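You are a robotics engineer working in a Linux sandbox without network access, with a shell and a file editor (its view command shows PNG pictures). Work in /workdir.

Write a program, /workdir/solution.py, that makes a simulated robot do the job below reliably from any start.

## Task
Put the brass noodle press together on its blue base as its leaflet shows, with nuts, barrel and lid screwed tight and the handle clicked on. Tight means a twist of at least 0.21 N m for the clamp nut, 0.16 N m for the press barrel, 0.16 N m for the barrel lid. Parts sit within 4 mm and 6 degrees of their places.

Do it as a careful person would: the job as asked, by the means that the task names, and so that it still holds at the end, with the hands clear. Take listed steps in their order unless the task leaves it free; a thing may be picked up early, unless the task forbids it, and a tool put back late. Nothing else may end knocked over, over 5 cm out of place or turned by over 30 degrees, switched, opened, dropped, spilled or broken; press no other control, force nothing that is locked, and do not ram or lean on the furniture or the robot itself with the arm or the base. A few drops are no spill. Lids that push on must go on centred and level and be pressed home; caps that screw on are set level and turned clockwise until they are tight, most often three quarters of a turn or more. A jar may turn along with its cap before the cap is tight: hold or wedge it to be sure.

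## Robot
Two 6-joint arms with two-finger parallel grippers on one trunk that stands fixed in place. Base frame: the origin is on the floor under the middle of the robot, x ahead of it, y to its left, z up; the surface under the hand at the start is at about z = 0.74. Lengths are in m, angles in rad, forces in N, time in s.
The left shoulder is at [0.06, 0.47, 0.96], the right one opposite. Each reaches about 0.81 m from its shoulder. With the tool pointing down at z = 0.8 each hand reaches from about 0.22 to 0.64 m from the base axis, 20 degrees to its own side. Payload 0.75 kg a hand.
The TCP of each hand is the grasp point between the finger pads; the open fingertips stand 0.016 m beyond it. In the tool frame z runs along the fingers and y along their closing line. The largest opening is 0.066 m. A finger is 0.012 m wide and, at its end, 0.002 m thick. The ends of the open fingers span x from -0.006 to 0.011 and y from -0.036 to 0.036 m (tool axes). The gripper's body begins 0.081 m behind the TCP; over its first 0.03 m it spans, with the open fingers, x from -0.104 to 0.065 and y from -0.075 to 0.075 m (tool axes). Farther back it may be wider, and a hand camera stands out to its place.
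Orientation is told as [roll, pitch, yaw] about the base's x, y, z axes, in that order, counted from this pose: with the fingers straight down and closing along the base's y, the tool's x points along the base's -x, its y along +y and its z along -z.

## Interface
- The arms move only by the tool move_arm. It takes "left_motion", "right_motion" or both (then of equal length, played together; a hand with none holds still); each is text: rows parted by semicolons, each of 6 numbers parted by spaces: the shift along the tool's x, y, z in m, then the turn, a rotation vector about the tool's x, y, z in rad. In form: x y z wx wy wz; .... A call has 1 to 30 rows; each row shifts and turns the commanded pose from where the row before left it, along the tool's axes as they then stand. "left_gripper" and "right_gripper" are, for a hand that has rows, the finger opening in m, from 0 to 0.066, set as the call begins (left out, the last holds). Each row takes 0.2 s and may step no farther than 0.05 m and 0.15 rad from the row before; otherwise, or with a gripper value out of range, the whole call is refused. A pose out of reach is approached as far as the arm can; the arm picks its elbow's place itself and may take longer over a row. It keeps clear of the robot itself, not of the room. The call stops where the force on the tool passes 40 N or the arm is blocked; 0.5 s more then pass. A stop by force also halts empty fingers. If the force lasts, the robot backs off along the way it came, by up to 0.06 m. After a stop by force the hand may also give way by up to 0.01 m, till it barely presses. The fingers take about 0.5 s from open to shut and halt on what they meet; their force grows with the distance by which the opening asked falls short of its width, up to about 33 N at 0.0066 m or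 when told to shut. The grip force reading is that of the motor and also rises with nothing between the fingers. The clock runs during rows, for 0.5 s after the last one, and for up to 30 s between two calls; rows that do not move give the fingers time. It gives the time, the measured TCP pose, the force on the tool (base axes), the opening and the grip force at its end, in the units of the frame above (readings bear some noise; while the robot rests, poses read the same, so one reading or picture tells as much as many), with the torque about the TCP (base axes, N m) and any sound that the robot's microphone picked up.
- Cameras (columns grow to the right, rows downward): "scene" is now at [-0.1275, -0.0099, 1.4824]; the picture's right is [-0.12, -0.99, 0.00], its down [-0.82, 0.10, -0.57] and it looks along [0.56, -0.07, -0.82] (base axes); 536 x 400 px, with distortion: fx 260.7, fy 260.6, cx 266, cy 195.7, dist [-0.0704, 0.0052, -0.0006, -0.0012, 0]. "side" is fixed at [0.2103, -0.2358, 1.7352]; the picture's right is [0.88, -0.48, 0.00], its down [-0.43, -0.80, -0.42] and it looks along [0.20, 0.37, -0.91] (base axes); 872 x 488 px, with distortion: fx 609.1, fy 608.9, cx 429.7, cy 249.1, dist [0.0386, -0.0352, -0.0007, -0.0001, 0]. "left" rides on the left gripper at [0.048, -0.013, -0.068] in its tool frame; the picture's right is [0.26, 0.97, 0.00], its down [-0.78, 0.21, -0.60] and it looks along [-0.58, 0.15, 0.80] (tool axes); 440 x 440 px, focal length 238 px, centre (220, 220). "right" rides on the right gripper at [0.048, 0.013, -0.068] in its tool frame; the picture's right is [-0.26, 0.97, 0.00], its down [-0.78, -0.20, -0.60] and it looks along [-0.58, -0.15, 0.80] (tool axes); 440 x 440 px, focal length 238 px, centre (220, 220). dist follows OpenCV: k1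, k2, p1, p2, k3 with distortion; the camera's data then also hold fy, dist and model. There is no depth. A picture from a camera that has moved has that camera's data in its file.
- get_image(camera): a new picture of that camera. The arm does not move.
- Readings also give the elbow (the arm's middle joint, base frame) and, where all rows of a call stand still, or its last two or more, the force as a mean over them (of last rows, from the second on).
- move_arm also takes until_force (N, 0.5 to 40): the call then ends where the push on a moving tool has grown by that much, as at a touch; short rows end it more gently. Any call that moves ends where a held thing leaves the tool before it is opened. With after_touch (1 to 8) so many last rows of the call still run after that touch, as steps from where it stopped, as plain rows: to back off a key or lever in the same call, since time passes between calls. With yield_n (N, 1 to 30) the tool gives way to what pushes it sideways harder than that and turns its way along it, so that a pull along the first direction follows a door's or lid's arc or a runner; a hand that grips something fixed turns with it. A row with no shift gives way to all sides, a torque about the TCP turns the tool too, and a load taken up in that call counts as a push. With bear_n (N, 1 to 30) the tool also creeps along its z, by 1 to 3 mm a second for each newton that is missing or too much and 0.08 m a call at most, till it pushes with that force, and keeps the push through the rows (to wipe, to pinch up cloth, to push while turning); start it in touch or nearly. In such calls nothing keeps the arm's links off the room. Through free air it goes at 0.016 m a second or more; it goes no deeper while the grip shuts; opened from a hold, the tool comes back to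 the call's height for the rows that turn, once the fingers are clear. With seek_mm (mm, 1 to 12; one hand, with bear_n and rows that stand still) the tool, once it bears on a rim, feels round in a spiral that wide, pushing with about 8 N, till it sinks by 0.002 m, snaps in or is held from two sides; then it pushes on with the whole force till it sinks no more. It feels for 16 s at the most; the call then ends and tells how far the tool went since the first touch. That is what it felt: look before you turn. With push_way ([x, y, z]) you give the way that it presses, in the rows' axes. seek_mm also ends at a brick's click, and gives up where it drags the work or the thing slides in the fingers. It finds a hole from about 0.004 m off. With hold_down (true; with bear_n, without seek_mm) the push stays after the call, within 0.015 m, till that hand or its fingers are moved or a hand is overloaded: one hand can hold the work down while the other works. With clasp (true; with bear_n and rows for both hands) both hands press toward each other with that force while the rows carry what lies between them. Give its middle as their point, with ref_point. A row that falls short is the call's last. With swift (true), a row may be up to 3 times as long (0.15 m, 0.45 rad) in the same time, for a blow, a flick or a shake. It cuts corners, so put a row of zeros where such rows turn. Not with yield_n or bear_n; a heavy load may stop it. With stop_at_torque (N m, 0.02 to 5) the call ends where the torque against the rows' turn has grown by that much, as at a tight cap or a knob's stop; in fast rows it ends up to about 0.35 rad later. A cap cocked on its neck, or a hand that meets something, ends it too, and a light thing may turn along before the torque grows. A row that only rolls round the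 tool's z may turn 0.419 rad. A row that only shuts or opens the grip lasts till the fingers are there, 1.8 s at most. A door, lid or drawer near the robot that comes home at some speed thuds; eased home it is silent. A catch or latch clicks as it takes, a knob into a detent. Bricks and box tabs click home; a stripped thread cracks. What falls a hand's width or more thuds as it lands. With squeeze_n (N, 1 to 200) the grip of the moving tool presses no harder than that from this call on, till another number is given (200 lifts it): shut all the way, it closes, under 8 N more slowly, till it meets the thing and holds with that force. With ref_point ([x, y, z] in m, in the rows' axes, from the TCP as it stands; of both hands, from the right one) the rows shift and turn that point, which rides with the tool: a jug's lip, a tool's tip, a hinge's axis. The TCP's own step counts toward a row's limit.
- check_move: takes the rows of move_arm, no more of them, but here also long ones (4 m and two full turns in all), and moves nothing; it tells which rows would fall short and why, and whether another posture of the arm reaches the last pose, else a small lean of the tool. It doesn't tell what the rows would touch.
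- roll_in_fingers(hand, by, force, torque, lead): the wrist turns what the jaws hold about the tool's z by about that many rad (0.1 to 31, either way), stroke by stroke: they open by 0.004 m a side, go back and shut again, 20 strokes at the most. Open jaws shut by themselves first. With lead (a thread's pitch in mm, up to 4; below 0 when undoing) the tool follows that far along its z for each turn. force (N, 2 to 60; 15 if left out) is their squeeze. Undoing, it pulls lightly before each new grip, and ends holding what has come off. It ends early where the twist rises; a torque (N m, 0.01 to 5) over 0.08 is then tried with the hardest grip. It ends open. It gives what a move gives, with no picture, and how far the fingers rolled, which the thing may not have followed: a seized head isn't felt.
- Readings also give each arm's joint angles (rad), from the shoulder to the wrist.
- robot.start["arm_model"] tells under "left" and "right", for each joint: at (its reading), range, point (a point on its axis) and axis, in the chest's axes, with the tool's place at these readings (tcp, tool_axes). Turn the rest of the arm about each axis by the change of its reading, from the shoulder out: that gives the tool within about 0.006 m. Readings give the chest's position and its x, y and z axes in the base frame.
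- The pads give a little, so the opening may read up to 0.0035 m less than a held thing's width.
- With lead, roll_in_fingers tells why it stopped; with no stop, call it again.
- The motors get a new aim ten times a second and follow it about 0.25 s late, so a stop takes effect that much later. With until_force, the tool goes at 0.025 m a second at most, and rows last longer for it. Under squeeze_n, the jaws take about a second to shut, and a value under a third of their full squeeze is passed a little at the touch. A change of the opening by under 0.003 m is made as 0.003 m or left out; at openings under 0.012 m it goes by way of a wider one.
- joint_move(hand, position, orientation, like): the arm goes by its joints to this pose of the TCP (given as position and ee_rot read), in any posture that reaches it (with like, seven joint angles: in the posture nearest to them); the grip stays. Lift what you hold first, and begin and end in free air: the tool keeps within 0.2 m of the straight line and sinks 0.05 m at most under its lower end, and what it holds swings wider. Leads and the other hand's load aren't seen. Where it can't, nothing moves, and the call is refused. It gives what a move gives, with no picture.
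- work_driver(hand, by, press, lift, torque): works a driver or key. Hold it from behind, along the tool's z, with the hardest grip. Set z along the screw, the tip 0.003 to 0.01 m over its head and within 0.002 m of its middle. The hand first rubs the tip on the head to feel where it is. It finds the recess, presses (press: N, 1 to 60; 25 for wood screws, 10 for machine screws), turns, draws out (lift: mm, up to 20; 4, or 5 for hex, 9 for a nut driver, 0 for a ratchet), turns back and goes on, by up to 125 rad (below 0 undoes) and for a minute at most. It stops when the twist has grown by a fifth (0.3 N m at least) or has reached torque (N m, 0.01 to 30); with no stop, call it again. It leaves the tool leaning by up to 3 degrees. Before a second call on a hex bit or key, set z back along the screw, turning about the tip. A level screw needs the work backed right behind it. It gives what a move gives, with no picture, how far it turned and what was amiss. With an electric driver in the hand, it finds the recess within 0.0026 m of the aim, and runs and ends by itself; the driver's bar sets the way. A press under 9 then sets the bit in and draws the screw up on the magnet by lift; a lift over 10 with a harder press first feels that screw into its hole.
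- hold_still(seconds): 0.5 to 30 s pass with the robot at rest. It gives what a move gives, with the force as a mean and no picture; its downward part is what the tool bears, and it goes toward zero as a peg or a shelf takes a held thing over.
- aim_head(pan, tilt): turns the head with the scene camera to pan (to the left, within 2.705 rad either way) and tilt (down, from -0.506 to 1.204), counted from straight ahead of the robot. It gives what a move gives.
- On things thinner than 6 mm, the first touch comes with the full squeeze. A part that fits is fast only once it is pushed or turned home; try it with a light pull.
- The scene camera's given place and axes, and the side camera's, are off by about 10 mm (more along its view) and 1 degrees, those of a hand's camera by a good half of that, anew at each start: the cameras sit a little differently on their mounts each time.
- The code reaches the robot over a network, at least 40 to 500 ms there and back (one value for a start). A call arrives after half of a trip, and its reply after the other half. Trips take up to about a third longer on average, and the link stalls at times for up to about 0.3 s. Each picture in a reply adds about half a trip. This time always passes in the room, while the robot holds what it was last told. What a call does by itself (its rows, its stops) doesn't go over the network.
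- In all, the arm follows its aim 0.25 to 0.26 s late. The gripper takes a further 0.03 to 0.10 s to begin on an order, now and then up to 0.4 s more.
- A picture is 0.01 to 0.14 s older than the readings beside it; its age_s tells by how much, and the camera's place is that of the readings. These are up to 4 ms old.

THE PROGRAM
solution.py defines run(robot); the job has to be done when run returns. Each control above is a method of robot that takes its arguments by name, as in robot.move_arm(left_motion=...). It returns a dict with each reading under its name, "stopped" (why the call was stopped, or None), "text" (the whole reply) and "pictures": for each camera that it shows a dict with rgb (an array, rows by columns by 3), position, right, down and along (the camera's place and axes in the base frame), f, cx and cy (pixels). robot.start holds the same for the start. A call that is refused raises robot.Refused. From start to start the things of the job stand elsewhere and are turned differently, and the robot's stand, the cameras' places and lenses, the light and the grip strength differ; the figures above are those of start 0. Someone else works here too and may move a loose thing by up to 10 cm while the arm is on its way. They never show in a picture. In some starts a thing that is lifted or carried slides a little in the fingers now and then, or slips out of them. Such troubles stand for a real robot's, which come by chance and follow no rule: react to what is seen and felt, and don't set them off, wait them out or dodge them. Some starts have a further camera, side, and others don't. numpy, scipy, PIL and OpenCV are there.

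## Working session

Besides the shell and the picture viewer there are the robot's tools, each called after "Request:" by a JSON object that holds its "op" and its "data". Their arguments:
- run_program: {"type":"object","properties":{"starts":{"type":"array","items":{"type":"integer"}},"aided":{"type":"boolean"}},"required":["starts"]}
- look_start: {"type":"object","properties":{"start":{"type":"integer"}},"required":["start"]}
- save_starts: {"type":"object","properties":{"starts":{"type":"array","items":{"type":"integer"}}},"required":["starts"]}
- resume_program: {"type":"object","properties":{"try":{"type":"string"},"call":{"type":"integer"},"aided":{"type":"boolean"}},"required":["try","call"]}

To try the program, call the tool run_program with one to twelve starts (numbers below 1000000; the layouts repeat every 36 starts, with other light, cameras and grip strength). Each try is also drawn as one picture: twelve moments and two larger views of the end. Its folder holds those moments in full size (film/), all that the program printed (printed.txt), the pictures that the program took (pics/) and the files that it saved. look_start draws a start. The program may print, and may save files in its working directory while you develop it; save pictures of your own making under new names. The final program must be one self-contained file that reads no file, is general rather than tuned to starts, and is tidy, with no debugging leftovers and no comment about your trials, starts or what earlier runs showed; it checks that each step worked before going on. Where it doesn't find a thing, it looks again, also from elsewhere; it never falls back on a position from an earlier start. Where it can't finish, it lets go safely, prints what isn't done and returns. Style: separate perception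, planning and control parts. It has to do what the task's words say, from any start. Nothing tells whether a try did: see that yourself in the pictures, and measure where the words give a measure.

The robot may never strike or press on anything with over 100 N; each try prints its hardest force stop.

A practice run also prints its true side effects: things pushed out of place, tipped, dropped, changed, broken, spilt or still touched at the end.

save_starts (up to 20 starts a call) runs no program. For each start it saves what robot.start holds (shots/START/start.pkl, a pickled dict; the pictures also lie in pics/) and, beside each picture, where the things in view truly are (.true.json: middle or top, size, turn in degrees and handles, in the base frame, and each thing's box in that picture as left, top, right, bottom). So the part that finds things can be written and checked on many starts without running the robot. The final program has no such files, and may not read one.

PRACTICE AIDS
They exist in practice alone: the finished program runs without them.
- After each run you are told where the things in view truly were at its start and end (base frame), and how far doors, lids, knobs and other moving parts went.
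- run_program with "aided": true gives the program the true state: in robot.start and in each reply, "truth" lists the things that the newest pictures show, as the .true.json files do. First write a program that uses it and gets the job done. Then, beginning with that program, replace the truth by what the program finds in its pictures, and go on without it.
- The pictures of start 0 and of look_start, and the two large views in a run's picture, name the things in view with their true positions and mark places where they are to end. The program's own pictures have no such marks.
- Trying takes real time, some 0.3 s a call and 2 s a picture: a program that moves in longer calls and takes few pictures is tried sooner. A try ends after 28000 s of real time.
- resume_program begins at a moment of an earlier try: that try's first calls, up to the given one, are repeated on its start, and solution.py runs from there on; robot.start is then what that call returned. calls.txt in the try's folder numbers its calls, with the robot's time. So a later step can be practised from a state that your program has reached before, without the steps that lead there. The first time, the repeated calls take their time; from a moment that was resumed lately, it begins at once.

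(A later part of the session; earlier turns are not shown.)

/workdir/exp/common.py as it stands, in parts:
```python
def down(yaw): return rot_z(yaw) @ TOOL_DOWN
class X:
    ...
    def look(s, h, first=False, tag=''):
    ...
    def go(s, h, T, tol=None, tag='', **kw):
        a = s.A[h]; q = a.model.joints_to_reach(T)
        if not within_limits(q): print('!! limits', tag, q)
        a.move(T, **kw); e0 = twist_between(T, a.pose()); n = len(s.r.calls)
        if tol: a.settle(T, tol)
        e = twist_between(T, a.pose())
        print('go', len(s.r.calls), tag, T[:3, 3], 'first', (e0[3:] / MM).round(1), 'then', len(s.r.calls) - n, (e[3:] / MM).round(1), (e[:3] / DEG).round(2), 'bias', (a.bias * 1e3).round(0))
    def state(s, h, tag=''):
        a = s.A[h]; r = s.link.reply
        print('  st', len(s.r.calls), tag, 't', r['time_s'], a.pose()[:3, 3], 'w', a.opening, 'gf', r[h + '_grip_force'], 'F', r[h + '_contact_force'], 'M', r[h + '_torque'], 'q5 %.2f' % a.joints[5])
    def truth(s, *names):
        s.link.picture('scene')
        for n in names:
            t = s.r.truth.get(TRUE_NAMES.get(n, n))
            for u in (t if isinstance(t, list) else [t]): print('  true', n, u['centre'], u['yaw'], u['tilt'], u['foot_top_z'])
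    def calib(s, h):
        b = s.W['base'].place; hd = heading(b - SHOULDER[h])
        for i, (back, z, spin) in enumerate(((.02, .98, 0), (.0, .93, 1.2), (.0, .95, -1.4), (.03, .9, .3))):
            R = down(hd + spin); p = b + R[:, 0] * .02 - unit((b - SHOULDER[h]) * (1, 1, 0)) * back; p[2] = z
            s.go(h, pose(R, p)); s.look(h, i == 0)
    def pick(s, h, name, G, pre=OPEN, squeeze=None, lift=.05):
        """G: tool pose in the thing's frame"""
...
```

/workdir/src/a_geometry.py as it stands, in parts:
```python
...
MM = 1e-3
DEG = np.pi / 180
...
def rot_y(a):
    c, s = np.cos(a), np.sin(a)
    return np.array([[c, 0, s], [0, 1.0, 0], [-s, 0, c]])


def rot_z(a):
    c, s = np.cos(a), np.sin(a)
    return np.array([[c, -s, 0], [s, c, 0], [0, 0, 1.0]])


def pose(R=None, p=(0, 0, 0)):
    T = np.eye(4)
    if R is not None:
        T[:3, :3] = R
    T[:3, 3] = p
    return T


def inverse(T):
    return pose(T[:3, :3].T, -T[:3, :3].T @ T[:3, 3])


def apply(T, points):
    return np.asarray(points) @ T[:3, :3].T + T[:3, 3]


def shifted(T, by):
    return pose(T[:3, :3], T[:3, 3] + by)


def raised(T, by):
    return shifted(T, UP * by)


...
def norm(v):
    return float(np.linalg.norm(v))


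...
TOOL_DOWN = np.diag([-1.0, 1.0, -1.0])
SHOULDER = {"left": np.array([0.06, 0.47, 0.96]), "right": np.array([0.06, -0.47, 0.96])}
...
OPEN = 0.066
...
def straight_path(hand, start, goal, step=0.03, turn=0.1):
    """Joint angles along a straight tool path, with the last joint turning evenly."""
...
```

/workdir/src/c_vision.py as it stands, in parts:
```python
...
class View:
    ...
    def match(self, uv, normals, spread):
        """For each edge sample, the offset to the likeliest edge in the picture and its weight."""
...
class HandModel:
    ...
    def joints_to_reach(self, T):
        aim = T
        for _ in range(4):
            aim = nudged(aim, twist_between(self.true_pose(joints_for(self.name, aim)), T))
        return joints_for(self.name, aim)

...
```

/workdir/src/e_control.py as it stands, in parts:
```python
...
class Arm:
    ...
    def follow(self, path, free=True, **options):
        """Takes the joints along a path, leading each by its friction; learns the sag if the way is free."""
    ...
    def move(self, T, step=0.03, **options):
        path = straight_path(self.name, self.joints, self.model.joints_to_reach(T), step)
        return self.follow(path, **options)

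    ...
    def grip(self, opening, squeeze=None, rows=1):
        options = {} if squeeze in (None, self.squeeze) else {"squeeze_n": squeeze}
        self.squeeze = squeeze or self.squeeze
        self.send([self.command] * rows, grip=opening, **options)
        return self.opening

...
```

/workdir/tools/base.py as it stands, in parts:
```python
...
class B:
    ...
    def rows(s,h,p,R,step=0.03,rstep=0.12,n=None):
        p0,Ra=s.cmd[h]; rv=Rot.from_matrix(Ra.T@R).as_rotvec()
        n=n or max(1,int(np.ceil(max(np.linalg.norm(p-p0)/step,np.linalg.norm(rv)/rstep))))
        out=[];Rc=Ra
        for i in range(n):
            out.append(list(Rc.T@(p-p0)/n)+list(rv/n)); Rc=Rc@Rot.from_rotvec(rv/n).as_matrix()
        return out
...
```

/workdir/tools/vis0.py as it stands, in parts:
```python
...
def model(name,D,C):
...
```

```bash
cd /workdir; cat exp/common.py exp/e1.py tools/dev.py tools/build.sh; cat starts.txt | head -50
```

```text
def down(yaw): return rot_z(yaw) @ TOOL_DOWN
class X:
    def __init__(s, robot):
        s.r = robot; T = robot.truth; tr = {k: T[v] for k, v in TRUE_NAMES.items()}
        tr['nut 1'], tr['nut 2'] = T['nuts']
        s.W = W = World(robot.start, list(tr)); s.link = Link(robot, W); s.A = {h: Arm(h, s.link) for h in HANDS}; s.n = 0
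        for k, t in tr.items():
            if t['tilt'] < 10: W.put(W[k], pose(rot_z(t['yaw'] * DEG), t['centre'][:2] + [TABLE]), on_table_spread(.001, .01))
        for h in HANDS: print('mount', W.calibrate_mount(W.hands[h], [View(robot.start['pictures'][h])]))
    def look(s, h, first=False, tag=''):
        W = s.W; a = s.A[h]; v = a.look(); c0 = v.camera.copy()
        if first:
            b = W['base']; W.loosen(b, on_table_spread(0, 0)); sc, T = W.search([v], b.shape, b.pose(), .04, .15, b)
            keep = b.local.copy(); cov = W.cov[b.block, b.block].copy(); W.loosen(b, on_table_spread(.02, .1))
            g = W.update(v, a.model, [b], [(b, T)], 6)
            H = np.zeros_like(W.cov); H[b.block, b.block] = np.linalg.inv(cov); pull = np.zeros(len(H)); pull[b.block] = H[b.block, b.block] @ twist_between(b.local, keep)
            W._accept(*W._solve(H, pull, np.zeros(len(H))))
        g = W.update(v, a.model, W.known()); d = twist_between(c0, v.camera); s.n += 1
        print('look', s.n, tag, h, 'innov', (d[:3] / DEG).round(2), (d[3:] / MM).round(1), ' '.join('%s %.2f' % (t.name[:3], t.match) for t in g))
        cv2.imwrite('ov%02d.png' % s.n, overlay(W, v)); return v
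    def go(s, h, T, tol=None, tag='', **kw):
        a = s.A[h]; q = a.model.joints_to_reach(T)
        if not within_limits(q): print('!! limits', tag, q)
        a.move(T, **kw); e0 = twist_between(T, a.pose()); n = len(s.r.calls)
        if tol: a.settle(T, tol)
        e = twist_between(T, a.pose())
        print('go', len(s.r.calls), tag, T[:3, 3], 'first', (e0[3:] / MM).round(1), 'then', len(s.r.calls) - n, (e[3:] / MM).round(1), (e[:3] / DEG).round(2), 'bias', (a.bias * 1e3).round(0))
    def state(s, h, tag=''):
        a = s.A[h]; r = s.link.reply
        print('  st', len(s.r.calls), tag, 't', r['time_s'], a.pose()[:3, 3], 'w', a.opening, 'gf', r[h + '_grip_force'], 'F', r[h + '_contact_force'], 'M', r[h + '_torque'], 'q5 %.2f' % a.joints[5])
    def truth(s, *names):
        s.link.picture('scene')
        for n in names:
            t = s.r.truth.get(TRUE_NAMES.get(n, n))
            for u in (t if isinstance(t, list) else [t]): print('  true', n, u['centre'], u['yaw'], u['tilt'], u['foot_top_z'])
    def calib(s, h):
        b = s.W['base'].place; hd = heading(b - SHOULDER[h])
        for i, (back, z, spin) in enumerate(((.02, .98, 0), (.0, .93, 1.2), (.0, .95, -1.4), (.03, .9, .3))):
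            R = down(hd + spin); p = b + R[:, 0] * .02 - unit((b - SHOULDER[h]) * (1, 1, 0)) * back; p[2] = z
            s.go(h, pose(R, p)); s.look(h, i == 0)
    def pick(s, h, name, G, pre=OPEN, squeeze=None, lift=.05):
        """G: tool pose in the thing's frame"""
        W = s.W; a = s.A[h]; t = W[name]
        T = t.pose() @ G; here = a.pose()
        s.go(h, raised(here, max(0, .9 - here[2, 3]))); s.go(h, raised(T, .9 - T[2, 3]), grip=pre)
        s.go(h, raised(T, .05)); s.look(h, tag=name); T = t.pose() @ G
        s.go(h, raised(T, .025), .0008); s.look(h, tag=name); T = t.pose() @ G
        s.go(h, T, .0006, step=.01); s.state(h, 'before'); a.grip(0, squeeze, 3); s.state(h, 'closed')
        W.put(t, t.pose(), np.r_[[2 * DEG] * 3, [1.5 * MM] * 3], a.model); l0 = t.local.copy()
        s.go(h, raised(T, lift), step=.015); s.state(h, 'lifted'); s.look(h, tag='held'); d = twist_between(l0, t.local)
        print('  in hand', name, t.local[:3, 3] / MM, 'changed', (d[:3] / DEG).round(2), (d[3:] / MM).round(1))
    def tool_for(s, h, name, T): return T @ inverse(s.W[name].local)
def run(robot):
    r = DevRobot(robot, *REPLAY)
    try: main(r)
    finally: r.save()
REPLAY = ()
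def main(r):
    x = X(r); W = x.W; h = 'left'; a = x.A[h]
    x.go('right', pose(down(0), (.25, -.45, 1.02))); x.calib(h)
    # nut grip
    n = min(('nut 1', 'nut 2'), key=lambda k: norm(W[k].place - SHOULDER[h]))
    yaw = heading(W[n].place - SHOULDER[h]) - heading(W[n].pose()[:3, 0])
    x.pick(h, n, pose(down(yaw), (0, 0, .019))); x.truth('nuts')
    T = raised(a.pose(), -.0505); x.go(h, T, step=.01); a.grip(OPEN, rows=3); W.put(W[n], pose(p=W[n].place * (1, 1, 0) + UP * TABLE), on_table_spread(.002)); x.go(h, raised(T, .15))
    # base by a post
    B = W['base'].pose(); sx = min((-1, 1), key=lambda s_: norm(apply(B, (s_ * .078, 0, 0)) - SHOULDER[h]))
    for yaw in (np.pi / 2, -np.pi / 2):
        G = pose(down(yaw), (sx * .078, 0, .078))
        if abs(a.model.joints_to_reach(B @ G)[5]) < 1.6: break
    x.go(h, raised(B @ G, .1)); x.pick(h, 'base', G, lift=.002); x.truth('base')
    for i in range(4):
        a.follow([a.model.joints_to_reach(raised(B @ G, .01 + .01 * i))], free=False); x.state(h); x.truth('base')
    x.look(h)
    for i in range(1, 4):
        a.follow(straight_path(h, a.joints, a.model.joints_to_reach(shifted(B @ G, (-.02 * i, .0, .02))), .005), free=False); x.state(h); x.truth('base')
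    a.move(shifted(B @ G, (-.06, 0, 0)), step=.005, free=False); a.grip(OPEN, rows=3); x.go(h, raised(a.pose(), .1)); x.truth('base')


# ---- development harness (not part of the final program) ----
import pickle as _pickle, glob as _glob, time as _time, os as _os


def load_log(folder):
    """The recorded calls of a try, with pictures."""
    start, calls, first = _pickle.load(open(folder + '/log.pkl', 'rb'))
    for name, kw, reply in calls:
        for cam, pic in (reply.get('pictures') or {}).items():
            if 'png' in pic: pic['rgb'] = cv2.imdecode(pic.pop('png'), 1)
    return start, calls


class DevRobot:
    def __init__(self, robot, replay=None, upto=0):
        self.robot = robot; self.calls = []; self.queue = []
        self.Refused = robot.Refused if robot else RuntimeError
        if replay:
            self.start, calls = load_log(replay); self.queue = calls[:upto] if upto else calls
        else: self.start = robot.start
        self.truth = {}; self.note(self.start); self.warned = False

    def note(self, reply):
        things = reply.get('truth') or []
        for t in things:
            if t['name'] != 'clamp nut': self.truth[t['name']] = t
        nuts = [t for t in things if t['name'] == 'clamp nut']
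        if nuts: self.truth['nuts'] = nuts

    def __getattr__(self, name):
        def call(**kw):
            if self.queue:
                n, k, reply = self.queue.pop(0)
                if n != name: raise SystemExit(f'replay mismatch at call {len(self.calls)+1}: {n} was {name}')
            elif self.robot is None: raise SystemExit('end of log')
            else: reply = dict(getattr(self.robot, name)(**kw))
            keep = dict(reply)
            if reply.get('pictures'):
                keep['pictures'] = {c: {**{k: v for k, v in p.items() if k != 'rgb'}, 'png': cv2.imencode('.png', np.asarray(p['rgb']))[1]} for c, p in reply['pictures'].items()}
            self.calls.append((name, kw, keep)); self.note(reply)
            for l in reply['text'].split('\n'):
                k = l.split(':')[0]
                if k not in reply or k == 'stopped' or 'sound' in k or 'heard' in k:
                    if 'mean force' not in k and l != 'taken': print(f'   [{len(self.calls)}] {l[:260]}')
                elif isinstance(reply[k], str) and k != 'text' and l != 'taken': print(f'   [{len(self.calls)}] {l[:260]}')
            return reply
        return call

    def save(self):
        _pickle.dump((dict(self.start), self.calls, 0), open('log.pkl', 'wb'))


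def overlay(world, view, things=None, z=1):
    im = cv2.resize(view.rgb[..., ::-1], None, fx=z, fy=z, interpolation=cv2.INTER_CUBIC)
    im = (255 * (im / 255.) ** .8).astype(np.uint8)
    for t in things or world.known():
        e = world.visible_edges(view, t.shape, t.pose(), t)
        if not len(e): continue
        loc = moved_edges(inverse(view.camera), e); uv, n, _ = view.trace(loc[:, :3], loc[:, 3:6])
        k = view.sees(uv) & (loc[:, 2] > .02)
        if not k.any(): continue
        _, w = view.match(uv[k], n[k], 1.)
        for u, ww in zip(uv[k], w):
            cv2.circle(im, tuple(np.round(((u + .5) * z - .5) * 8).astype(int)), 5, (0, 255, 0) if ww > .3 else (0, 0, 255), -1, cv2.LINE_AA, 3)
    return im


np.set_printoptions(precision=4, suppress=True, linewidth=200)
TRUE_NAMES = {'base': 'press base', 'dish': 'enamel dish', 'bridge': 'press bridge', 'die': 'pierced die', 'barrel': 'press barrel', 'plunger': 'plunger', 'lid': 'barrel lid', 'handle': 'cross handle'}
#!/bin/bash
# usage: build.sh [experiment file]  -> solution.py with dev harness ; build.sh final -> clean
cd /workdir
if [ "$1" = final ]; then cat src/*.py > solution.py; else cat src/*.py tools/dev.py $@ > solution.py; fi
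python3 -c "import ast;ast.parse(open('solution.py').read())"
== 0 ['scene', 'right', 'left', 'side'] [-0.124, 0.97] [-0.0001, -0.0, 0.9599] [0.3463, 0.2353, 1.0888] [0.3422, -0.0828, 1.0196] 237.8 237.8 260.7
    barrel lid [0.471, -0.214, 0.749] [0.056, 0.056, 0.019] 130.0 0 [0.74, 0.759]
    clamp nut [0.325, 0.189, 0.747] [0.03, 0.03, 0.015] -168.0 0 [0.74, 0.755]
    clamp nut [0.373, 0.12, 0.747] [0.03, 0.03, 0.015] -152.0 0 [0.74, 0.755]
    cross handle [0.421, -0.103, 0.754] [0.11, 0.028, 0.028] -141.0 0 [0.74, 0.768]
    enamel dish [0.544, 0.275, 0.755] [0.104, 0.104, 0.03] 25.0 0 [0.74, 0.77]
    filler cap [0.375, -0.4, 0.748] [0.03, 0.03, 0.016] 90.0 0 [0.74, 0.756]
    flame spreader [0.375, -0.315, 0.754] [0.058, 0.058, 0.028] -90.0 0 [0.74, 0.768]
    pierced die [0.548, -0.072, 0.748] [0.041, 0.041, 0.016] -66.0 0 [0.74, 0.756]
    plunger [0.614, 0.157, 0.803] [0.035, 0.035, 0.126] -152.0 0 [0.74, 0.866]
    pot stand [0.535, -0.38, 0.811] [0.194, 0.194, 0.143] -90.0 0 [0.74, 0.883]
    press barrel [0.627, -0.152, 0.767] [0.06, 0.06, 0.095] 6.0 96 [0.732, 0.801]
    press base [0.51, 0.075, 0.794] [0.2, 0.124, 0.109] -90.0 0 [0.74, 0.849]
    press bridge [0.399, 0.283, 0.748] [0.19, 0.058, 0.017] 94.0 0 [0.74, 0.757]
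== 1 ['scene', 'right', 'left', 'side'] [0.307, 0.92] [0.0002, -0.0, 0.9599] [0.3034, 0.1833, 1.0767] [0.3453, -0.0661, 0.9944] 237.8 237.8 264.6
    barrel lid [0.575, 0.097, 0.749] [0.056, 0.056, 0.019] -165.0 0 [0.74, 0.759]
    clamp nut [0.322, 0.159, 0.747] [0.03, 0.03, 0.015] -31.0 0 [0.74, 0.755]
    clamp nut [0.491, -0.088, 0.747] [0.03, 0.03, 0.015] -87.0 0 [0.74, 0.755]
    cross handle [0.269, -0.049, 0.754] [0.11, 0.028, 0.028] 34.0 0 [0.74, 0.768]
    enamel dish [0.481, 0.328, 0.755] [0.104, 0.104, 0.03] 4.0 0 [0.74, 0.77]
    filler cap [0.325, -0.4, 0.748] [0.03, 0.03, 0.016] 90.0 0 [0.74, 0.756]
    flame spreader [0.325, -0.315, 0.754] [0.058, 0.058, 0.028] -90.0 0 [0.74, 0.768]
    pierced die [0.393, -0.122, 0.748] [0.041, 0.041, 0.016] -48.0 0 [0.74, 0.756]
    plunger [0.447, -0.195, 0.803] [0.035, 0.035, 0.126] 178.0 0 [0.74, 0.866]
    pot stand [0.485, -0.38, 0.811] [0.194, 0.194, 0.143] -90.0 0 [0.74, 0.883]
    press barrel [0.559, -0.184, 0.767] [0.06, 0.06, 0.095] -82.0 96 [0.732, 0.801]
    press base [0.46, 0.075, 0.794] [0.2, 0.124, 0.109] -90.0 0 [0.74, 0.849]
    press bridge [0.337, 0.299, 0.748] [0.19, 0.058, 0.017] 109.0 0 [0.74, 0.757]
== 2 ['scene', 'right', 'left', 'side'] [-0.005, 0.874] [0.0003, -0.0001, 0.96] [0.3785, 0.1771, 0.9973] [0.3466, -0.6905, 0.9853] 237.8 237.8 305.1
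    barrel lid [0.394, 0.006, 0.749] [0.056, 0.056, 0.019] -33.0 0 [0.74, 0.759]
    clamp nut [0.288, -0.076, 0.747] [0.03, 0.03, 0.015] 86.0 0 [0.74, 0.755]
    clamp nut [0.338, 0.092, 0.747] [0.03, 0.03, 0.015] -75.0 0 [0.74, 0.755]
    cross handle [0.391, -0.104, 0.754] [0.11, 0.028, 0.028] 21.0 0 [0.74, 0.768]
    enamel dish [0.493, 0.315, 0.755] [0.104, 0.104, 0.03] 120.0 0 [0.74, 0.77]
    filler cap [0.325, -0.4, 0.748] [0.03, 0.03, 0.016] 90.0 0 [0.74, 0.756]
    flame spreader [0.325, -0.315, 0.754] [0.058, 0.058, 0.028] -90.0 0 [0.74, 0.768]
    pierced die [0.618, -0.214, 0.748] [0.041, 0.041, 0.016] -164.0 0 [0.74, 0.756]
    plunger [0.52, -0.228, 0.803] [0.035, 0.035, 0.126] -81.0 0 [0.74, 0.866]
    pot stand [0.485, -0.38, 0.811] [0.194, 0.194, 0.143] -90.0 0 [0.74, 0.883]
    press barrel [0.542, -0.106, 0.767] [0.06, 0.06, 0.095] -141.0 96 [0.732, 0.801]
    press base [0.534, 0.121, 0.794] [0.2, 0.124, 0.109] -91.0 0 [0.74, 0.849]
    press bridge [0.34, 0.301, 0.748] [0.19, 0.058, 0.017] -70.0 0 [0.74, 0.757]
    press leaflet [0.756, 0.053, 0.873] [0.42, 0.193, 0.265] -80.0 0 [0.74, 1.005]
    stove tank [0.46, -0.625, 0.798] [0.216, 0.216, 0.116] -90.0 0 [0.74, 0.856]
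    wick knob [0.325, -0.475, 0.749] [0.027, 0.027, 0.018] 90.0 0 [0.74, 0.758]
== 3 ['scene', 'right', 'left', 'side'] [-0.22, 0.967] [-0.0001, 0.0001, 0.96] [0.3456, 0.0724, 1.0229] [0.4179, -0.3702, 1.0569] 237.8 237.8 291.0
    barrel lid [0.607, -0.3, 0.749] [0.056, 0.056, 0.019] 73.0 0 [0.74, 0.759]
    clamp nut [0.291, -0.116, 0.747] [0.03, 0.03, 0.015] 33.0 0 [0.74, 0.755]
    clamp nut [0.332, -0.028, 0.747] [0.03, 0.03, 0.015] 130.0 0 [0.74, 0.755]
    cross handle [0.309, -0.213, 0.754] [0.11, 0.028, 0.028] -142.0 0 [0.74, 0.768]
```

View /workdir/start0/pics/000_side.png

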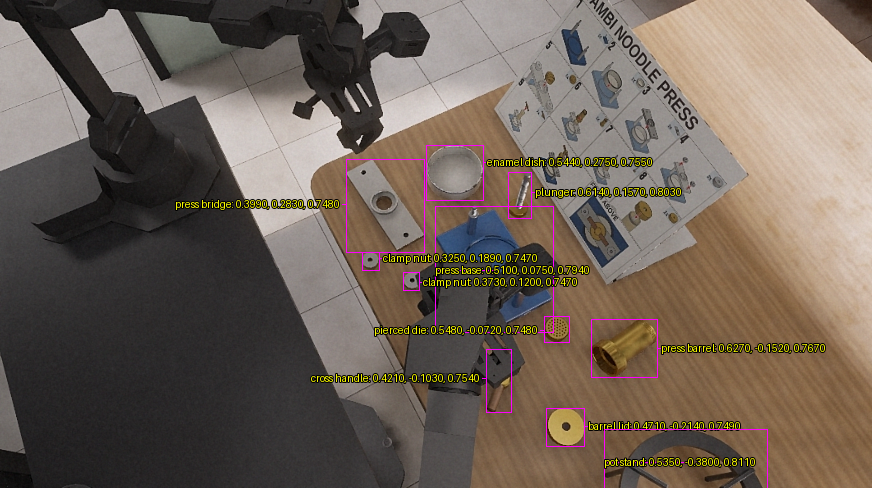

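```bash
cd /workdir; ls runs runs/008_start21 | head -60; python3 - <<'E'
import re
cur=None;rows={}
for l in open('starts.txt'):
    if l.startswith('=='): cur=int(l.split()[1]); rows[cur]={}
    else:
        m=re.match(r'\s+(.*?) \[(.*?)\] \[(.*?)\] (\S+) (\S+)',l)
        rows[cur].setdefault(m[1],[]).append([float(x) for x in m[2].split(',')][:2]+[float(m[4])])
import numpy as np
for k,r in rows.items():
    f=lambda n:' '.join('%.2f,%5.2f'%tuple(v[:2]) for v in r.get(n,[[0,0,0]]))
    b=r['press base'][0]
    dl=np.hypot(b[0]-.06,b[1]-.47);dr=np.hypot(b[0]-.06,b[1]+.47)
    print('%2d'%k,'base',f('press base'),'%4d'%b[2],'L%.2f R%.2f'%(dl,dr),'|di',f('enamel dish'),'|br',f('press bridge'),'|ba',f('press barrel'),'%4d'%r['press barrel'][0][2],'|pl',f('plunger'),'|lid',f('barrel lid'),'|die',f('pierced die'),'|h',f('cross handle'),'|n',f('clamp nut'))
E
```

```text
runs:
002_start1
004_start2
005_start2
006_start2
007_start2
007_start20
007_start6
008_start21

runs/008_start21:
calls.txt
film
film.png
log.pkl
ov01.png
ov02.png
ov03.png
ov04.png
ov05.png
ov06.png
ov07.png
ov08.png
ov09.png
ov10.png
ov11.png
pics
printed.txt
solution.py
 0 base 0.51, 0.07  -90 L0.60 R0.71 |di 0.54, 0.28 |br 0.40, 0.28 |ba 0.63,-0.15    6 |pl 0.61, 0.16 |lid 0.47,-0.21 |die 0.55,-0.07 |h 0.42,-0.10 |n 0.33, 0.19 0.37, 0.12
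 1 base 0.46, 0.07  -90 L0.56 R0.68 |di 0.48, 0.33 |br 0.34, 0.30 |ba 0.56,-0.18  -82 |pl 0.45,-0.20 |lid 0.57, 0.10 |die 0.39,-0.12 |h 0.27,-0.05 |n 0.32, 0.16 0.49,-0.09
 2 base 0.53, 0.12  -91 L0.59 R0.76 |di 0.49, 0.32 |br 0.34, 0.30 |ba 0.54,-0.11 -141 |pl 0.52,-0.23 |lid 0.39, 0.01 |die 0.62,-0.21 |h 0.39,-0.10 |n 0.29,-0.08 0.34, 0.09
 3 base 0.46,-0.09  -87 L0.69 R0.55 |di 0.55, 0.11 |br 0.36, 0.15 |ba 0.50,-0.29  -15 |pl 0.37,-0.30 |lid 0.61,-0.30 |die 0.58,-0.10 |h 0.31,-0.21 |n 0.29,-0.12 0.33,-0.03
 4 base 0.42, 0.01  -83 L0.59 R0.60 |di 0.53, 0.25 |br 0.35, 0.24 |ba 0.61,-0.24 -151 |pl 0.34,-0.30 |lid 0.57,-0.12 |die 0.42,-0.18 |h 0.32,-0.22 |n 0.33,-0.15 0.59, 0.09
 5 base 0.57, 0.07  -99 L0.65 R0.74 |di 0.55, 0.28 |br 0.39, 0.23 |ba 0.63,-0.19 -176 |pl 0.66,-0.29 |lid 0.40,-0.18 |die 0.56,-0.27 |h 0.49,-0.10 |n 0.40,-0.00 0.44, 0.10
 6 base 0.47, 0.07  -90 L0.57 R0.68 |di 0.51, 0.29 |br 0.32, 0.30 |ba 0.52,-0.12  -36 |pl 0.62,-0.11 |lid 0.45,-0.22 |die 0.30,-0.18 |h 0.34,-0.01 |n 0.34, 0.10 0.42,-0.11
 7 base 0.58,-0.04   95 L0.73 R0.68 |di 0.57, 0.18 |br 0.42, 0.14 |ba 0.64,-0.20  -69 |pl 0.54,-0.23 |lid 0.56,-0.34 |die 0.39,-0.21 |h 0.47,-0.33 |n 0.40,-0.05 0.67,-0.28
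 8 base 0.50,-0.05  -84 L0.68 R0.60 |di 0.56, 0.25 |br 0.40, 0.18 |ba 0.63, 0.04  -76 |pl 0.65,-0.17 |lid 0.40,-0.25 |die 0.60,-0.29 |h 0.33,-0.11 |n 0.35, 0.03 0.51,-0.21
 9 base 0.49, 0.06   16 L0.59 R0.68 |di 0.55, 0.30 |br 0.33, 0.28 |ba 0.31,-0.02   -4 |pl 0.38,-0.10 |lid 0.56,-0.09 |die 0.51,-0.18 |h 0.45,-0.11 |n 0.29, 0.09 0.39,-0.24
10 base 0.55,-0.02  102 L0.69 R0.66 |di 0.52, 0.21 |br 0.37, 0.17 |ba 0.62,-0.26   70 |pl 0.52,-0.32 |lid 0.42,-0.23 |die 0.39,-0.01 |h 0.39,-0.10 |n 0.33, 0.03 0.45,-0.30
11 base 0.43, 0.11  -96 L0.51 R0.69 |di 0.48, 0.36 |br 0.29, 0.31 |ba 0.50,-0.06   84 |pl 0.29,-0.20 |lid 0.44,-0.17 |die 0.54,-0.19 |h 0.29,-0.05 |n 0.24, 0.15 0.42,-0.07
12 base 0.47,-0.12 -170 L0.71 R0.54 |di 0.50, 0.10 |br 0.31, 0.12 |ba 0.59,-0.27   30 |pl 0.40,-0.30 |lid 0.60,-0.38 |die 0.31,-0.34 |h 0.30,-0.23 |n 0.28,-0.03 0.30,-0.10
13 base 0.43, 0.12  -92 L0.51 R0.70 |di 0.47, 0.33 |br 0.31, 0.36 |ba 0.24,-0.04  124 |pl 0.41,-0.07 |lid 0.52,-0.04 |die 0.33,-0.03 |h 0.34,-0.17 |n 0.30, 0.19 0.49, 0.41
14 base 0.51, 0.09  -84 L0.58 R0.72 |di 0.49, 0.30 |br 0.35, 0.23 |ba 0.56,-0.09  128 |pl 0.41,-0.06 |lid 0.58,-0.20 |die 0.35, 0.01 |h 0.32,-0.17 |n 0.37, 0.07 0.44,-0.14
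15 base 0.49, 0.06   91 L0.60 R0.68 |di 0.42, 0.26 |br 0.30, 0.20 |ba 0.53,-0.28 -177 |pl 0.33,-0.07 |lid 0.34,-0.25 |die 0.37, 0.05 |h 0.27,-0.21 |n 0.23, 0.21 0.30, 0.01
16 base 0.43,-0.03  -89 L0.62 R0.58 |di 0.44, 0.20 |br 0.26, 0.22 |ba 0.31,-0.08   88 |pl 0.45,-0.23 |lid 0.56,-0.23 |die 0.39,-0.31 |h 0.29,-0.23 |n 0.23,-0.25 0.32, 0.01
17 base 0.33,-0.00    8 L0.55 R0.54 |di 0.43, 0.20 |br 0.32, 0.25 |ba 0.56,-0.22 -150 |pl 0.52, 0.04 |lid 0.38,-0.13 |die 0.47,-0.25 |h 0.27,-0.20 |n 0.22, 0.18 0.45,-0.16
18 base 0.59,-0.09    7 L0.77 R0.66 |di 0.63, 0.15 |br 0.42, 0.12 |ba 0.68,-0.22 -173 |pl 0.56,-0.20 |lid 0.47,-0.23 |die 0.43,-0.15 |h 0.47,-0.32 |n 0.43,-0.08 0.52, 0.03
19 base 0.51,-0.03  -81 L0.67 R0.63 |di 0.63, 0.22 |br 0.46, 0.22 |ba 0.58,-0.21  -16 |pl 0.69,-0.31 |lid 0.50,-0.32 |die 0.39,-0.11 |h 0.41,-0.30 |n 0.39,-0.03 0.41,-0.20
20 base 0.43, 0.03   74 L0.57 R0.62 |di 0.50, 0.26 |br 0.29, 0.20 |ba 0.42,-0.16  -83 |pl 0.53,-0.22 |lid 0.43,-0.25 |die 0.31,-0.22 |h 0.26,-0.06 |n 0.22, 0.31 0.25, 0.04
21 base 0.41, 0.12  -90 L0.49 R0.69 |di 0.46, 0.34 |br 0.27, 0.33 |ba 0.40,-0.07 -178 |pl 0.53, 0.06 |lid 0.54,-0.12 |die 0.28,-0.16 |h 0.29,-0.04 |n 0.28, 0.07 0.52,-0.19
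22 base 0.51, 0.07  -90 L0.60 R0.71 |di 0.57, 0.27 |br 0.45, 0.29 |ba 0.49,-0.09  -58 |pl 0.58,-0.15 |lid 0.50,-0.20 |die 0.35,-0.09 |h 0.37,-0.21 |n 0.35, 0.37 0.37, 0.01
23 base 0.35, 0.03  -81 L0.53 R0.57 |di 0.47, 0.21 |br 0.36, 0.26 |ba 0.47,-0.20  -90 |pl 0.53,-0.29 |lid 0.31,-0.23 |die 0.24, 0.23 |h 0.34,-0.14 |n 0.23,-0.20 0.27, 0.30
24 base 0.53,-0.08  -87 L0.72 R0.61 |di 0.62, 0.09 |br 0.37, 0.09 |ba 0.55,-0.26   25 |pl 0.41,-0.17 |lid 0.51,-0.37 |die 0.62,-0.38 |h 0.38,-0.36 |n 0.42,-0.07 0.60, 0.19
25 base 0.39, 0.12  -94 L0.48 R0.67 |di 0.47, 0.36 |br 0.25, 0.23 |ba 0.47,-0.14   75 |pl 0.29,-0.04 |lid 0.53, 0.08 |die 0.25, 0.04 |h 0.38,-0.09 |n 0.34,-0.19 0.52, 0.22
26 base 0.53, 0.07  -95 L0.62 R0.72 |di 0.50, 0.27 |br 0.37, 0.26 |ba 0.47,-0.12  -23 |pl 0.40, 0.01 |lid 0.57,-0.23 |die 0.60,-0.09 |h 0.34,-0.11 |n 0.36, 0.11 0.41, 0.09
27 base 0.36,-0.04  -80 L0.60 R0.52 |di 0.51, 0.18 |br 0.30, 0.19 |ba 0.51,-0.07  -96 |pl 0.54,-0.29 |lid 0.46,-0.23 |die 0.36,-0.23 |h 0.23,-0.28 |n 0.40, 0.21 0.43,-0.35
28 base 0.37, 0.05  -99 L0.52 R0.60 |di 0.45, 0.28 |br 0.28, 0.26 |ba 0.34,-0.26 -119 |pl 0.51, 0.11 |lid 0.52,-0.15 |die 0.51,-0.06 |h 0.34,-0.15 |n 0.24,-0.06 0.24, 0.02
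29 base 0.43, 0.12  -88 L0.51 R0.69 |di 0.46, 0.35 |br 0.28, 0.18 |ba 0.51,-0.07 -125 |pl 0.54, 0.07 |lid 0.35,-0.15 |die 0.24,-0.12 |h 0.24,-0.02 |n 0.32, 0.04 0.39,-0.08
30 base 0.40, 0.03  -91 L0.55 R0.61 |di 0.37, 0.24 |br 0.23, 0.20 |ba 0.48,-0.26 -121 |pl 0.54,-0.03 |lid 0.46,-0.15 |die 0.36,-0.17 |h 0.28,-0.23 |n 0.29,-0.10 0.29,-0.01
31 base 0.37, 0.03  -85 L0.54 R0.59 |di 0.47, 0.28 |br 0.31, 0.25 |ba 0.43,-0.21   76 |pl 0.49,-0.04 |lid 0.27,-0.27 |die 0.26,-0.05 |h 0.31,-0.18 |n 0.49, 0.16 0.54, 0.11
32 base 0.48,-0.07  161 L0.68 R0.58 |di 0.56, 0.11 |br 0.33, 0.15 |ba 0.55,-0.23   95 |pl 0.53,-0.38 |lid 0.46,-0.34 |die 0.30,-0.04 |h 0.34,-0.19 |n 0.36,-0.36 0.36,-0.28
33 base 0.46,-0.03  -90 L0.64 R0.60 |di 0.49, 0.19 |br 0.30, 0.12 |ba 0.55,-0.32 -167 |pl 0.56,-0.22 |lid 0.43,-0.33 |die 0.34,-0.32 |h 0.44,-0.22 |n 0.29,-0.17 0.34,-0.04
34 base 0.39,-0.02   -5 L0.59 R0.56 |di 0.57, 0.22 |br 0.34, 0.20 |ba 0.46,-0.17   85 |pl 0.41,-0.27 |lid 0.61,-0.20 |die 0.50,-0.28 |h 0.30,-0.32 |n 0.30,-0.14 0.34,-0.23
35 base 0.58, 0.03  -83 L0.68 R0.72 |di 0.56, 0.24 |br 0.40, 0.06 |ba 0.64,-0.30   99 |pl 0.47,-0.08 |lid 0.54,-0.16 |die 0.40,-0.15 |h 0.38,-0.26 |n 0.45, 0.23 0.64,-0.15
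```

```bash
cd /workdir; cat > exp/e2.py <<'E'
def main(r):
    x = X(r); W = x.W; h = 'left'; a = x.A[h]
    x.go('right', pose(down(0), (.25, -.45, 1.02))); x.calib(h)
    B = W['base'].pose(); sx = min((-1, 1), key=lambda s_: norm(apply(B, (s_ * .078, 0, 0)) - SHOULDER[h]))
    for yaw in (np.pi / 2, -np.pi / 2):
        G = pose(down(yaw), (sx * .078, 0, .06))
        if abs(a.model.joints_to_reach(B @ G)[5]) < 1.6: break
    x.go(h, raised(B @ G, .1)); x.pick(h, 'base', G, lift=.000); x.truth('base')
    for i in range(1, 9):
        a.follow(straight_path(h, a.joints, a.model.joints_to_reach(shifted(B @ G, (-.02 * i, .005 * i, .0))), .005), free=False); x.state(h); x.truth('base')
    x.look(h)
    a.move(a.pose(), step=.005, free=False); x.state(h); a.grip(OPEN, rows=3); x.go(h, raised(a.pose(), .15)); x.truth('base')
E
tools/build.sh exp/common.py exp/e2.py
```

```text
(no output)
```

Request:
{"op": "run_program", "data": {"starts": [22], "aided": true}}

```text
start 22: the program ran to its end; ended at 61 s after 47 calls; force stops 0; side effects: none; picture: runs/009_start22/film.png
truly, at the start (base frame, m): press base middle [0.51, 0.075, 0.794], turned -90.0 degrees; enamel dish middle [0.57, 0.272, 0.755], turned 103.0 degrees; press bridge middle [0.447, 0.292, 0.748], turned -85.0 degrees; pierced die middle [0.353, -0.091, 0.748], turned -36.0 degrees; plunger middle [0.584, -0.151, 0.803], turned -91.0 degrees; clamp nut middle [0.351, 0.368, 0.747], turned 31.0 degrees; clamp nut middle [0.369, 0.011, 0.747], turned -82.0 degrees; press barrel middle [0.489, -0.093, 0.767], turned -58.0 degrees; barrel lid middle [0.496, -0.195, 0.749], turned -73.0 degrees; cross handle middle [0.37, -0.207, 0.754], turned -142.0 degrees; flame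 spreader middle [0.375, -0.315, 0.754], turned -90.0 degrees; pot stand middle [0.535, -0.38, 0.811], turned -90.0 degrees; filler cap middle [0.375, -0.4, 0.748], turned 90.0 degrees; wick knob middle [0.375, -0.475, 0.749], turned 90.0 degrees
truly, at the end (base frame, m): press base middle [0.495, 0.086, 0.794], turned -81.0 degrees; enamel dish middle [0.57, 0.272, 0.755], turned 103.0 degrees; press bridge middle [0.447, 0.292, 0.748], turned -85.0 degrees; pierced die middle [0.353, -0.091, 0.748], turned -36.0 degrees; plunger middle [0.584, -0.151, 0.803], turned -91.0 degrees; clamp nut middle [0.351, 0.368, 0.747], turned 31.0 degrees; clamp nut middle [0.369, 0.011, 0.747], turned -82.0 degrees; press barrel middle [0.489, -0.093, 0.767], turned -58.0 degrees; barrel lid middle [0.496, -0.195, 0.749], turned -73.0 degrees; cross handle middle [0.37, -0.207, 0.754], turned -142.0 degrees; wick knob middle [0.375, -0.475, 0.749], turned 90.0 degrees; filler cap middle [0.375, -0.4, 0.748], turned 90.0 degrees; flame spreader middle [0.375, -0.315, 0.754], turned -90.0 degrees; pot stand middle [0.535, -0.38, 0.811], turned -90.0 degrees; stove tank middle [0.51, -0.625, 0.798], turned -90.0 degrees
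en 5 [ 0.8 -0.1  1.8] [ 0.05 -0.12  0.43] bias [ 0. -7. -5.  5.  3. -3.]
  st 22 before t 35.2 [0.5107 0.153  0.8017] w 0.066 gf 0.0 F [-6.3, 5.0, -0.8] M [-0.03, -0.1, -0.06] q5 0.60
  st 23 closed t 36.8 [0.5114 0.1533 0.8033] w 0.0166 gf 27.8 F [-5.9, 5.3, -0.9] M [0.08, -0.17, -0.06] q5 0.60
go 24  [0.5098 0.1531 0.7999] first [1.4 0.2 3.2] then 0 [1.4 0.2 3.2] [-0.3  -0.44  0.11] bias [ 2. -1. -9.  5.  9. -4.]
  st 24 lifted t 37.8 [0.5112 0.1533 0.8031] w 0.0169 gf 27.7 F [0.8, -0.4, 2.3] M [0.09, -0.13, 0.2] q5 0.60
look 7 held left innov [ 0.04 -0.03 -0.01] [ 0.4 -0.2  0.5] bas 0.67 dis 0.74 bri 0.78
  in hand base [  1.5425 -77.7278  64.4273] changed [-0.31  0.28 -0.77] [-0.8  0.5  1.2]
  true base [0.51, 0.075, 0.795] -90.0 0 [0.74, 0.849]
  st 27  t 40.3 [0.4989 0.157  0.8032] w 0.0169 gf 28.2 F [19.0, -10.7, 0.2] M [0.33, 0.07, -0.09] q5 0.60
  true base [0.505, 0.079, 0.795] -87.0 0 [0.74, 0.849]
  st 29  t 42.7 [0.4788 0.159  0.8029] w 0.0107 gf 28.0 F [16.0, -11.3, -0.8] M [-0.15, 0.1, 0.01] q5 0.62
  true base [0.5, 0.083, 0.795] -83.0 0 [0.74, 0.849]
   [31] stopped in row 7 (left hand): the held thing left the tool; the commanded pose is now the measured one
  st 31  t 45.5 [0.4507 0.167  0.7981] w 0.0 gf 20.2 F [-4.9, 3.2, 0.4] M [-0.09, -0.01, 0.01] q5 0.64
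  true base [0.495, 0.086, 0.794] -81.0 0 [0.74, 0.849]
  st 33  t 47.5 [0.4295 0.174  0.7958] w 0.0 gf 20.3 F [8.3, -6.5, -3.4] M [0.05, 0.03, -0.15] q5 0.66
  true base [0.495, 0.086, 0.794] -81.0 0 [0.74, 0.849]
  st 35  t 49.4 [0.4096 0.1782 0.7964] w 0.0 gf 20.4 F [7.8, -5.7, -4.3] M [0.04, 0.11, -0.06] q5 0.68
  true base [0.495, 0.086, 0.794] -81.0 0 [0.74, 0.849]
  st 37  t 51.5 [0.3896 0.1836 0.7966] w 0.0 gf 19.8 F [7.7, -5.4, -4.5] M [0.09, 0.04, -0.12] q5 0.70
  true base [0.495, 0.086, 0.794] -81.0 0 [0.74, 0.849]
  st 39  t 53.5 [0.3699 0.1887 0.7963] w 0.0 gf 19.8 F [6.9, -4.5, -3.2] M [0.07, 0.07, -0.12] q5 0.72
  true base [0.495, 0.086, 0.794] -81.0 0 [0.74, 0.849]
  st 41  t 55.4 [0.3503 0.1936 0.7976] w 0.0 gf 20.2 F [6.2, -5.0, -4.0] M [0.09, 0.09, -0.13] q5 0.74
  true base [0.495, 0.086, 0.794] -81.0 0 [0.74, 0.849]
look 8  left innov [ 0.    0.11 -0.04] [-0.  -0.3 -0.7] dis 0.38
  st 44  t 57.1 [0.3487 0.1938 0.797 ] w 0.0 gf 20.3 F [-5.2, 4.4, 1.7] M [0.0, -0.06, -0.01] q5 0.74
go 46  [0.3492 0.1926 0.9471] first [ 1.3 -0.6 -2. ] then 0 [ 1.3 -0.6 -2. ] [ 0.09 -0.02  0.43] bias [ 0. -7.  2.  0.  4. -8.]
  true base [0.495, 0.086, 0.794] -81.0 0 [0.74, 0.849]
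```

```bash
cd /workdir; cat > exp/e3.py <<'E'
def main(r):
    x = X(r); W = x.W
    x.go('right', pose(down(0), (.25, -.45, 1.02))); x.calib('left'); x.go('left', pose(down(0), (.25, .45, 1.02))); x.calib('right')
    x.go('right', pose(down(0), (.3, -.25, 1.0)))
    x.go('right', pose(rot_z(1.45) @ rot_y(-55 * DEG) @ TOOL_DOWN, (.3, -.08, .98)))
    out = []
    for yaw, w in ((0, OPEN), (-np.pi / 2, OPEN), (-np.pi / 2, .02), (np.pi / 2, .04), (np.pi * .9, OPEN)):
        x.go('left', pose(down(yaw - .0), (.31, .2, .93)), grip=w); x.A['left'].grip(w, rows=3)
        v = x.A['right'].look(); out.append((v.rgb, v.camera, v.focal, v.centre, x.A['left'].pose(), x.A['left'].opening, x.A['left'].joints))
    _pickle.dump(out, open('grip.pkl', 'wb'))
E
tools/build.sh exp/common.py exp/e3.py
```

```text
(no output)
```

Request:
{"op": "run_program", "data": {"starts": [17], "aided": true}}

```text
start 17: the program ran to its end; ended at 98 s after 38 calls; force stops 0; side effects: none; picture: runs/010_start17/film.png
truly, at the start (base frame, m): press base middle [0.331, -0.003, 0.794], turned 8.0 degrees; enamel dish middle [0.435, 0.199, 0.755], turned 173.0 degrees; press bridge middle [0.315, 0.249, 0.748], turned -90.0 degrees; pierced die middle [0.465, -0.248, 0.748], turned -87.0 degrees; plunger middle [0.516, 0.037, 0.803], turned 44.0 degrees; clamp nut middle [0.223, 0.177, 0.747], turned -167.0 degrees; clamp nut middle [0.445, -0.159, 0.747], turned 90.0 degrees; press barrel middle [0.561, -0.222, 0.767], turned -150.0 degrees; barrel lid middle [0.382, -0.127, 0.749], turned 10.0 degrees; cross handle middle [0.274, -0.198, 0.754], turned 6.0 degrees; pot stand middle [0.435, -0.43, 0.811], turned -90.0 degrees; flame spreader middle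 [0.275, -0.365, 0.754], turned -90.0 degrees; filler cap middle [0.275, -0.45, 0.748], turned 90.0 degrees; press leaflet middle [0.673, 0.073, 0.873], turned -88.0 degrees; wick knob middle [0.275, -0.525, 0.749], turned 90.0 degrees
truly, at the end (base frame, m): press base middle [0.331, -0.003, 0.794], turned 8.0 degrees; enamel dish middle [0.435, 0.199, 0.755], turned 173.0 degrees; press bridge middle [0.315, 0.249, 0.748], turned -90.0 degrees; pierced die middle [0.465, -0.248, 0.748], turned -87.0 degrees; plunger middle [0.516, 0.037, 0.803], turned 44.0 degrees; clamp nut middle [0.223, 0.177, 0.747], turned -167.0 degrees; clamp nut middle [0.445, -0.159, 0.747], turned 90.0 degrees; press barrel middle [0.561, -0.222, 0.767], turned -150.0 degrees; barrel lid middle [0.382, -0.127, 0.749], turned 10.0 degrees; cross handle middle [0.274, -0.198, 0.754], turned 6.0 degrees; flame spreader middle [0.275, -0.365, 0.754], turned -90.0 degrees; pot stand middle [0.435, -0.43, 0.811], turned -90.0 degrees; press leaflet middle [0.673, 0.073, 0.873], turned -88.0 degrees; filler cap middle [0.275, -0.45, 0.748], turned 90.0 degrees
s 0.72 bri 0.76 plu 0.68 lid 0.77 nut 0.68 nut 0.78
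go 6  [0.3464 0.0097 0.95  ] first [-1.3  0.1  0. ] then 0 [-1.3  0.1  0. ] [ 0.15  0.19 -0.25] bias [-0.  4. -8.  0.  1.  4.]
look 3  left innov [-0.28  0.31 -0.1 ] [-0.2  0.4 -0.2] bas 0.77 die 0.61 lid 0.82 han 0.65 nut 0.46 nut 0.79
go 8  [0.3015 0.0367 0.9   ] first [ 1.5 -0.9 -4.8] then 0 [ 1.5 -0.9 -4.8] [ 0.42  0.11 -0.03] bias [  1. -11.   2.   0.  -1.   5.]
look 4  left innov [ 0.08 -0.14  0.08] [ 0.8 -0.6 -0.5] bas 0.76 dis 0.79 bri 0.78 die 0.68 plu 0.57 lid 0.79 nut 0.78
go 10  [0.25 0.45 1.02] first [-0.6  0.4  1.8] then 0 [-0.6  0.4  1.8] [-0.07 -0.44  0.12] bias [ 3. -3.  3. -0. -3.  5.]
go 11  [ 0.3105 -0.037   0.98  ] first [-0.8 -3.6 -1.7] then 0 [-0.8 -3.6 -1.7] [-0.01  0.21 -0.02] bias [  1.  11. -21.   1.   9.   5.]
look 5  right innov [ 0.79 -2.   -1.93] [-4.1  5.8 -1.9] bas 0.71 dis 0.57 bri 0.82 plu 0.61 lid 0.78 nut 0.65 nut 0.76
go 13  [ 0.343  -0.0179  0.93  ] first [-1.5  2.6  0.3] then 0 [-1.5  2.6  0.3] [ 0.08  0.12 -0.2 ] bias [-3.  5. -8. -1.  3. -3.]
look 6  right innov [-0.2   0.18  0.13] [-0.7  0.4  0.3] bas 0.73 dis 0.75 bri 0.74 plu 0.57 nut 0.73
go 15  [0.3117 0.0046 0.95  ] first [ 2.1 -0.1  1.1] then 0 [ 2.1 -0.1  1.1] [ 0.24 -0.21  0.3 ] bias [ 0.  5. -7. -1.  6.  6.]
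look 7  right innov [-0.15 -0.17 -0.14] [ 0.  -0.5 -0.4] bas 0.75 dis 0.83 bri 0.81 die 0.65 plu 0.66 lid 0.75 han 0.62 nut 0.75
go 17  [ 0.311  -0.0478  0.9   ] first [-0.3  0.3 -4.4] then 0 [-0.3  0.3 -4.4] [-0.52  0.35 -0.54] bias [-0. -7. -1. -1.  1. -4.]
look 8  right innov [-0.16  0.12  0.06] [0.2 0.9 0.4] bas 0.65 dis 0.68 bri 0.71 lid 0.73
go 19  [ 0.3  -0.25  1.  ] first [-0.3 -0.4  2.5] then 0 [-0.3 -0.4  2.5] [ 0.04 -0.32  0.25] bias [-2. -1.  1. -1. -2. -2.]
go 21  [ 0.3  -0.08  0.98] first [ 1.6 -2.1  1.1] then 0 [ 1.6 -2.1  1.1] [-0.22 -0.5  -0.06] bias [ 3.  4. -0. 11. -0. -5.]
go 22  [0.31 0.2  0.93] first [-0.8  1.5 -1.2] then 0 [-0.8  1.5 -1.2] [-0.25 -0.14 -0.  ] bias [  5.   3. -10.  -0.   9.   8.]
go 25  [0.31 0.2  0.93] first [ 0.6 -1.4  2.1] then 0 [ 0.6 -1.4  2.1] [ 0.04 -0.09  0.13] bias [  5.   3. -10.  -0.   1.   2.]
go 28  [0.31 0.2  0.93] first [ 1.6 -2.1  2.2] then 0 [ 1.6 -2.1  2.2] [-0.25 -0.36 -0.26] bias [ 3.  3. -1. -0.  0.  4.]
go 32  [0.31 0.2  0.93] first [-0.6 -0.7 -1.1] then 0 [-0.6 -0.7 -1.1] [-0.2  -0.07 -0.3 ] bias [ 3.  3. -1. -0.  5.  9.]
go 36  [0.31 0.2  0.93] first [-1.2  0.4 -1.9] then 0 [-1.2  0.4 -1.9] [0.23 0.04 0.62] bias [ 3.  3. -1.  0.  6. -6.]
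```

```bash
cd /workdir; cat > tools/g1.py <<'E'
import pickle,sys
exec(open('src/a_geometry.py').read())
out=pickle.load(open('runs/010_start17/grip.pkl','rb'))
ims=[]
for k,(rgb,C,f,c,T,w,q) in enumerate(out):
    # rectify on the tool plane that faces the camera
    e=apply(inverse(T),C[:3,3]); ax=0 if abs(e[1])>abs(e[0]) else 1
    s=1.8; u=np.arange(-130,130,1/s); z=np.arange(-250,30,1/s)
    U,Z=np.meshgrid(u,z); P=np.zeros(U.shape+(3,)); P[...,ax]=U*MM; P[...,2]=Z*MM
    L=apply(inverse(C)@T,P); uv=(L[...,:2]/L[...,2:]*f+c).astype(np.float32)
    im=cv2.remap(rgb[...,::-1].copy(),uv,None,cv2.INTER_CUBIC); im=(255*(im/255.)**.5).astype(np.uint8)
    for a in range(-120,121,20):
        X=int((a+130)*s); im[::4,X]=(0,255,255); cv2.putText(im,str(a),(X-10,10),0,.3,(0,0,255))
    for a in range(-240,21,20):
        Y=int((a+250)*s); im[Y,::4]=(0,255,255); cv2.putText(im,str(a),(0,Y),0,.3,(0,0,255))
    print(k,'xy'[ax],e.round(3),w); ims.append(im)
cv2.imwrite('v/g.png',np.hstack([ims[0],ims[1],ims[3]]))
E
python3 tools/g1.py
```

```text
0 x [ 0.032 -0.357 -0.047] 0.066
1 y [-0.355 -0.033 -0.044] 0.066
2 y [-0.355 -0.033 -0.043] 0.02
3 y [ 0.357  0.034 -0.046] 0.04
4 x [ 0.076  0.351 -0.048] 0.066
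```

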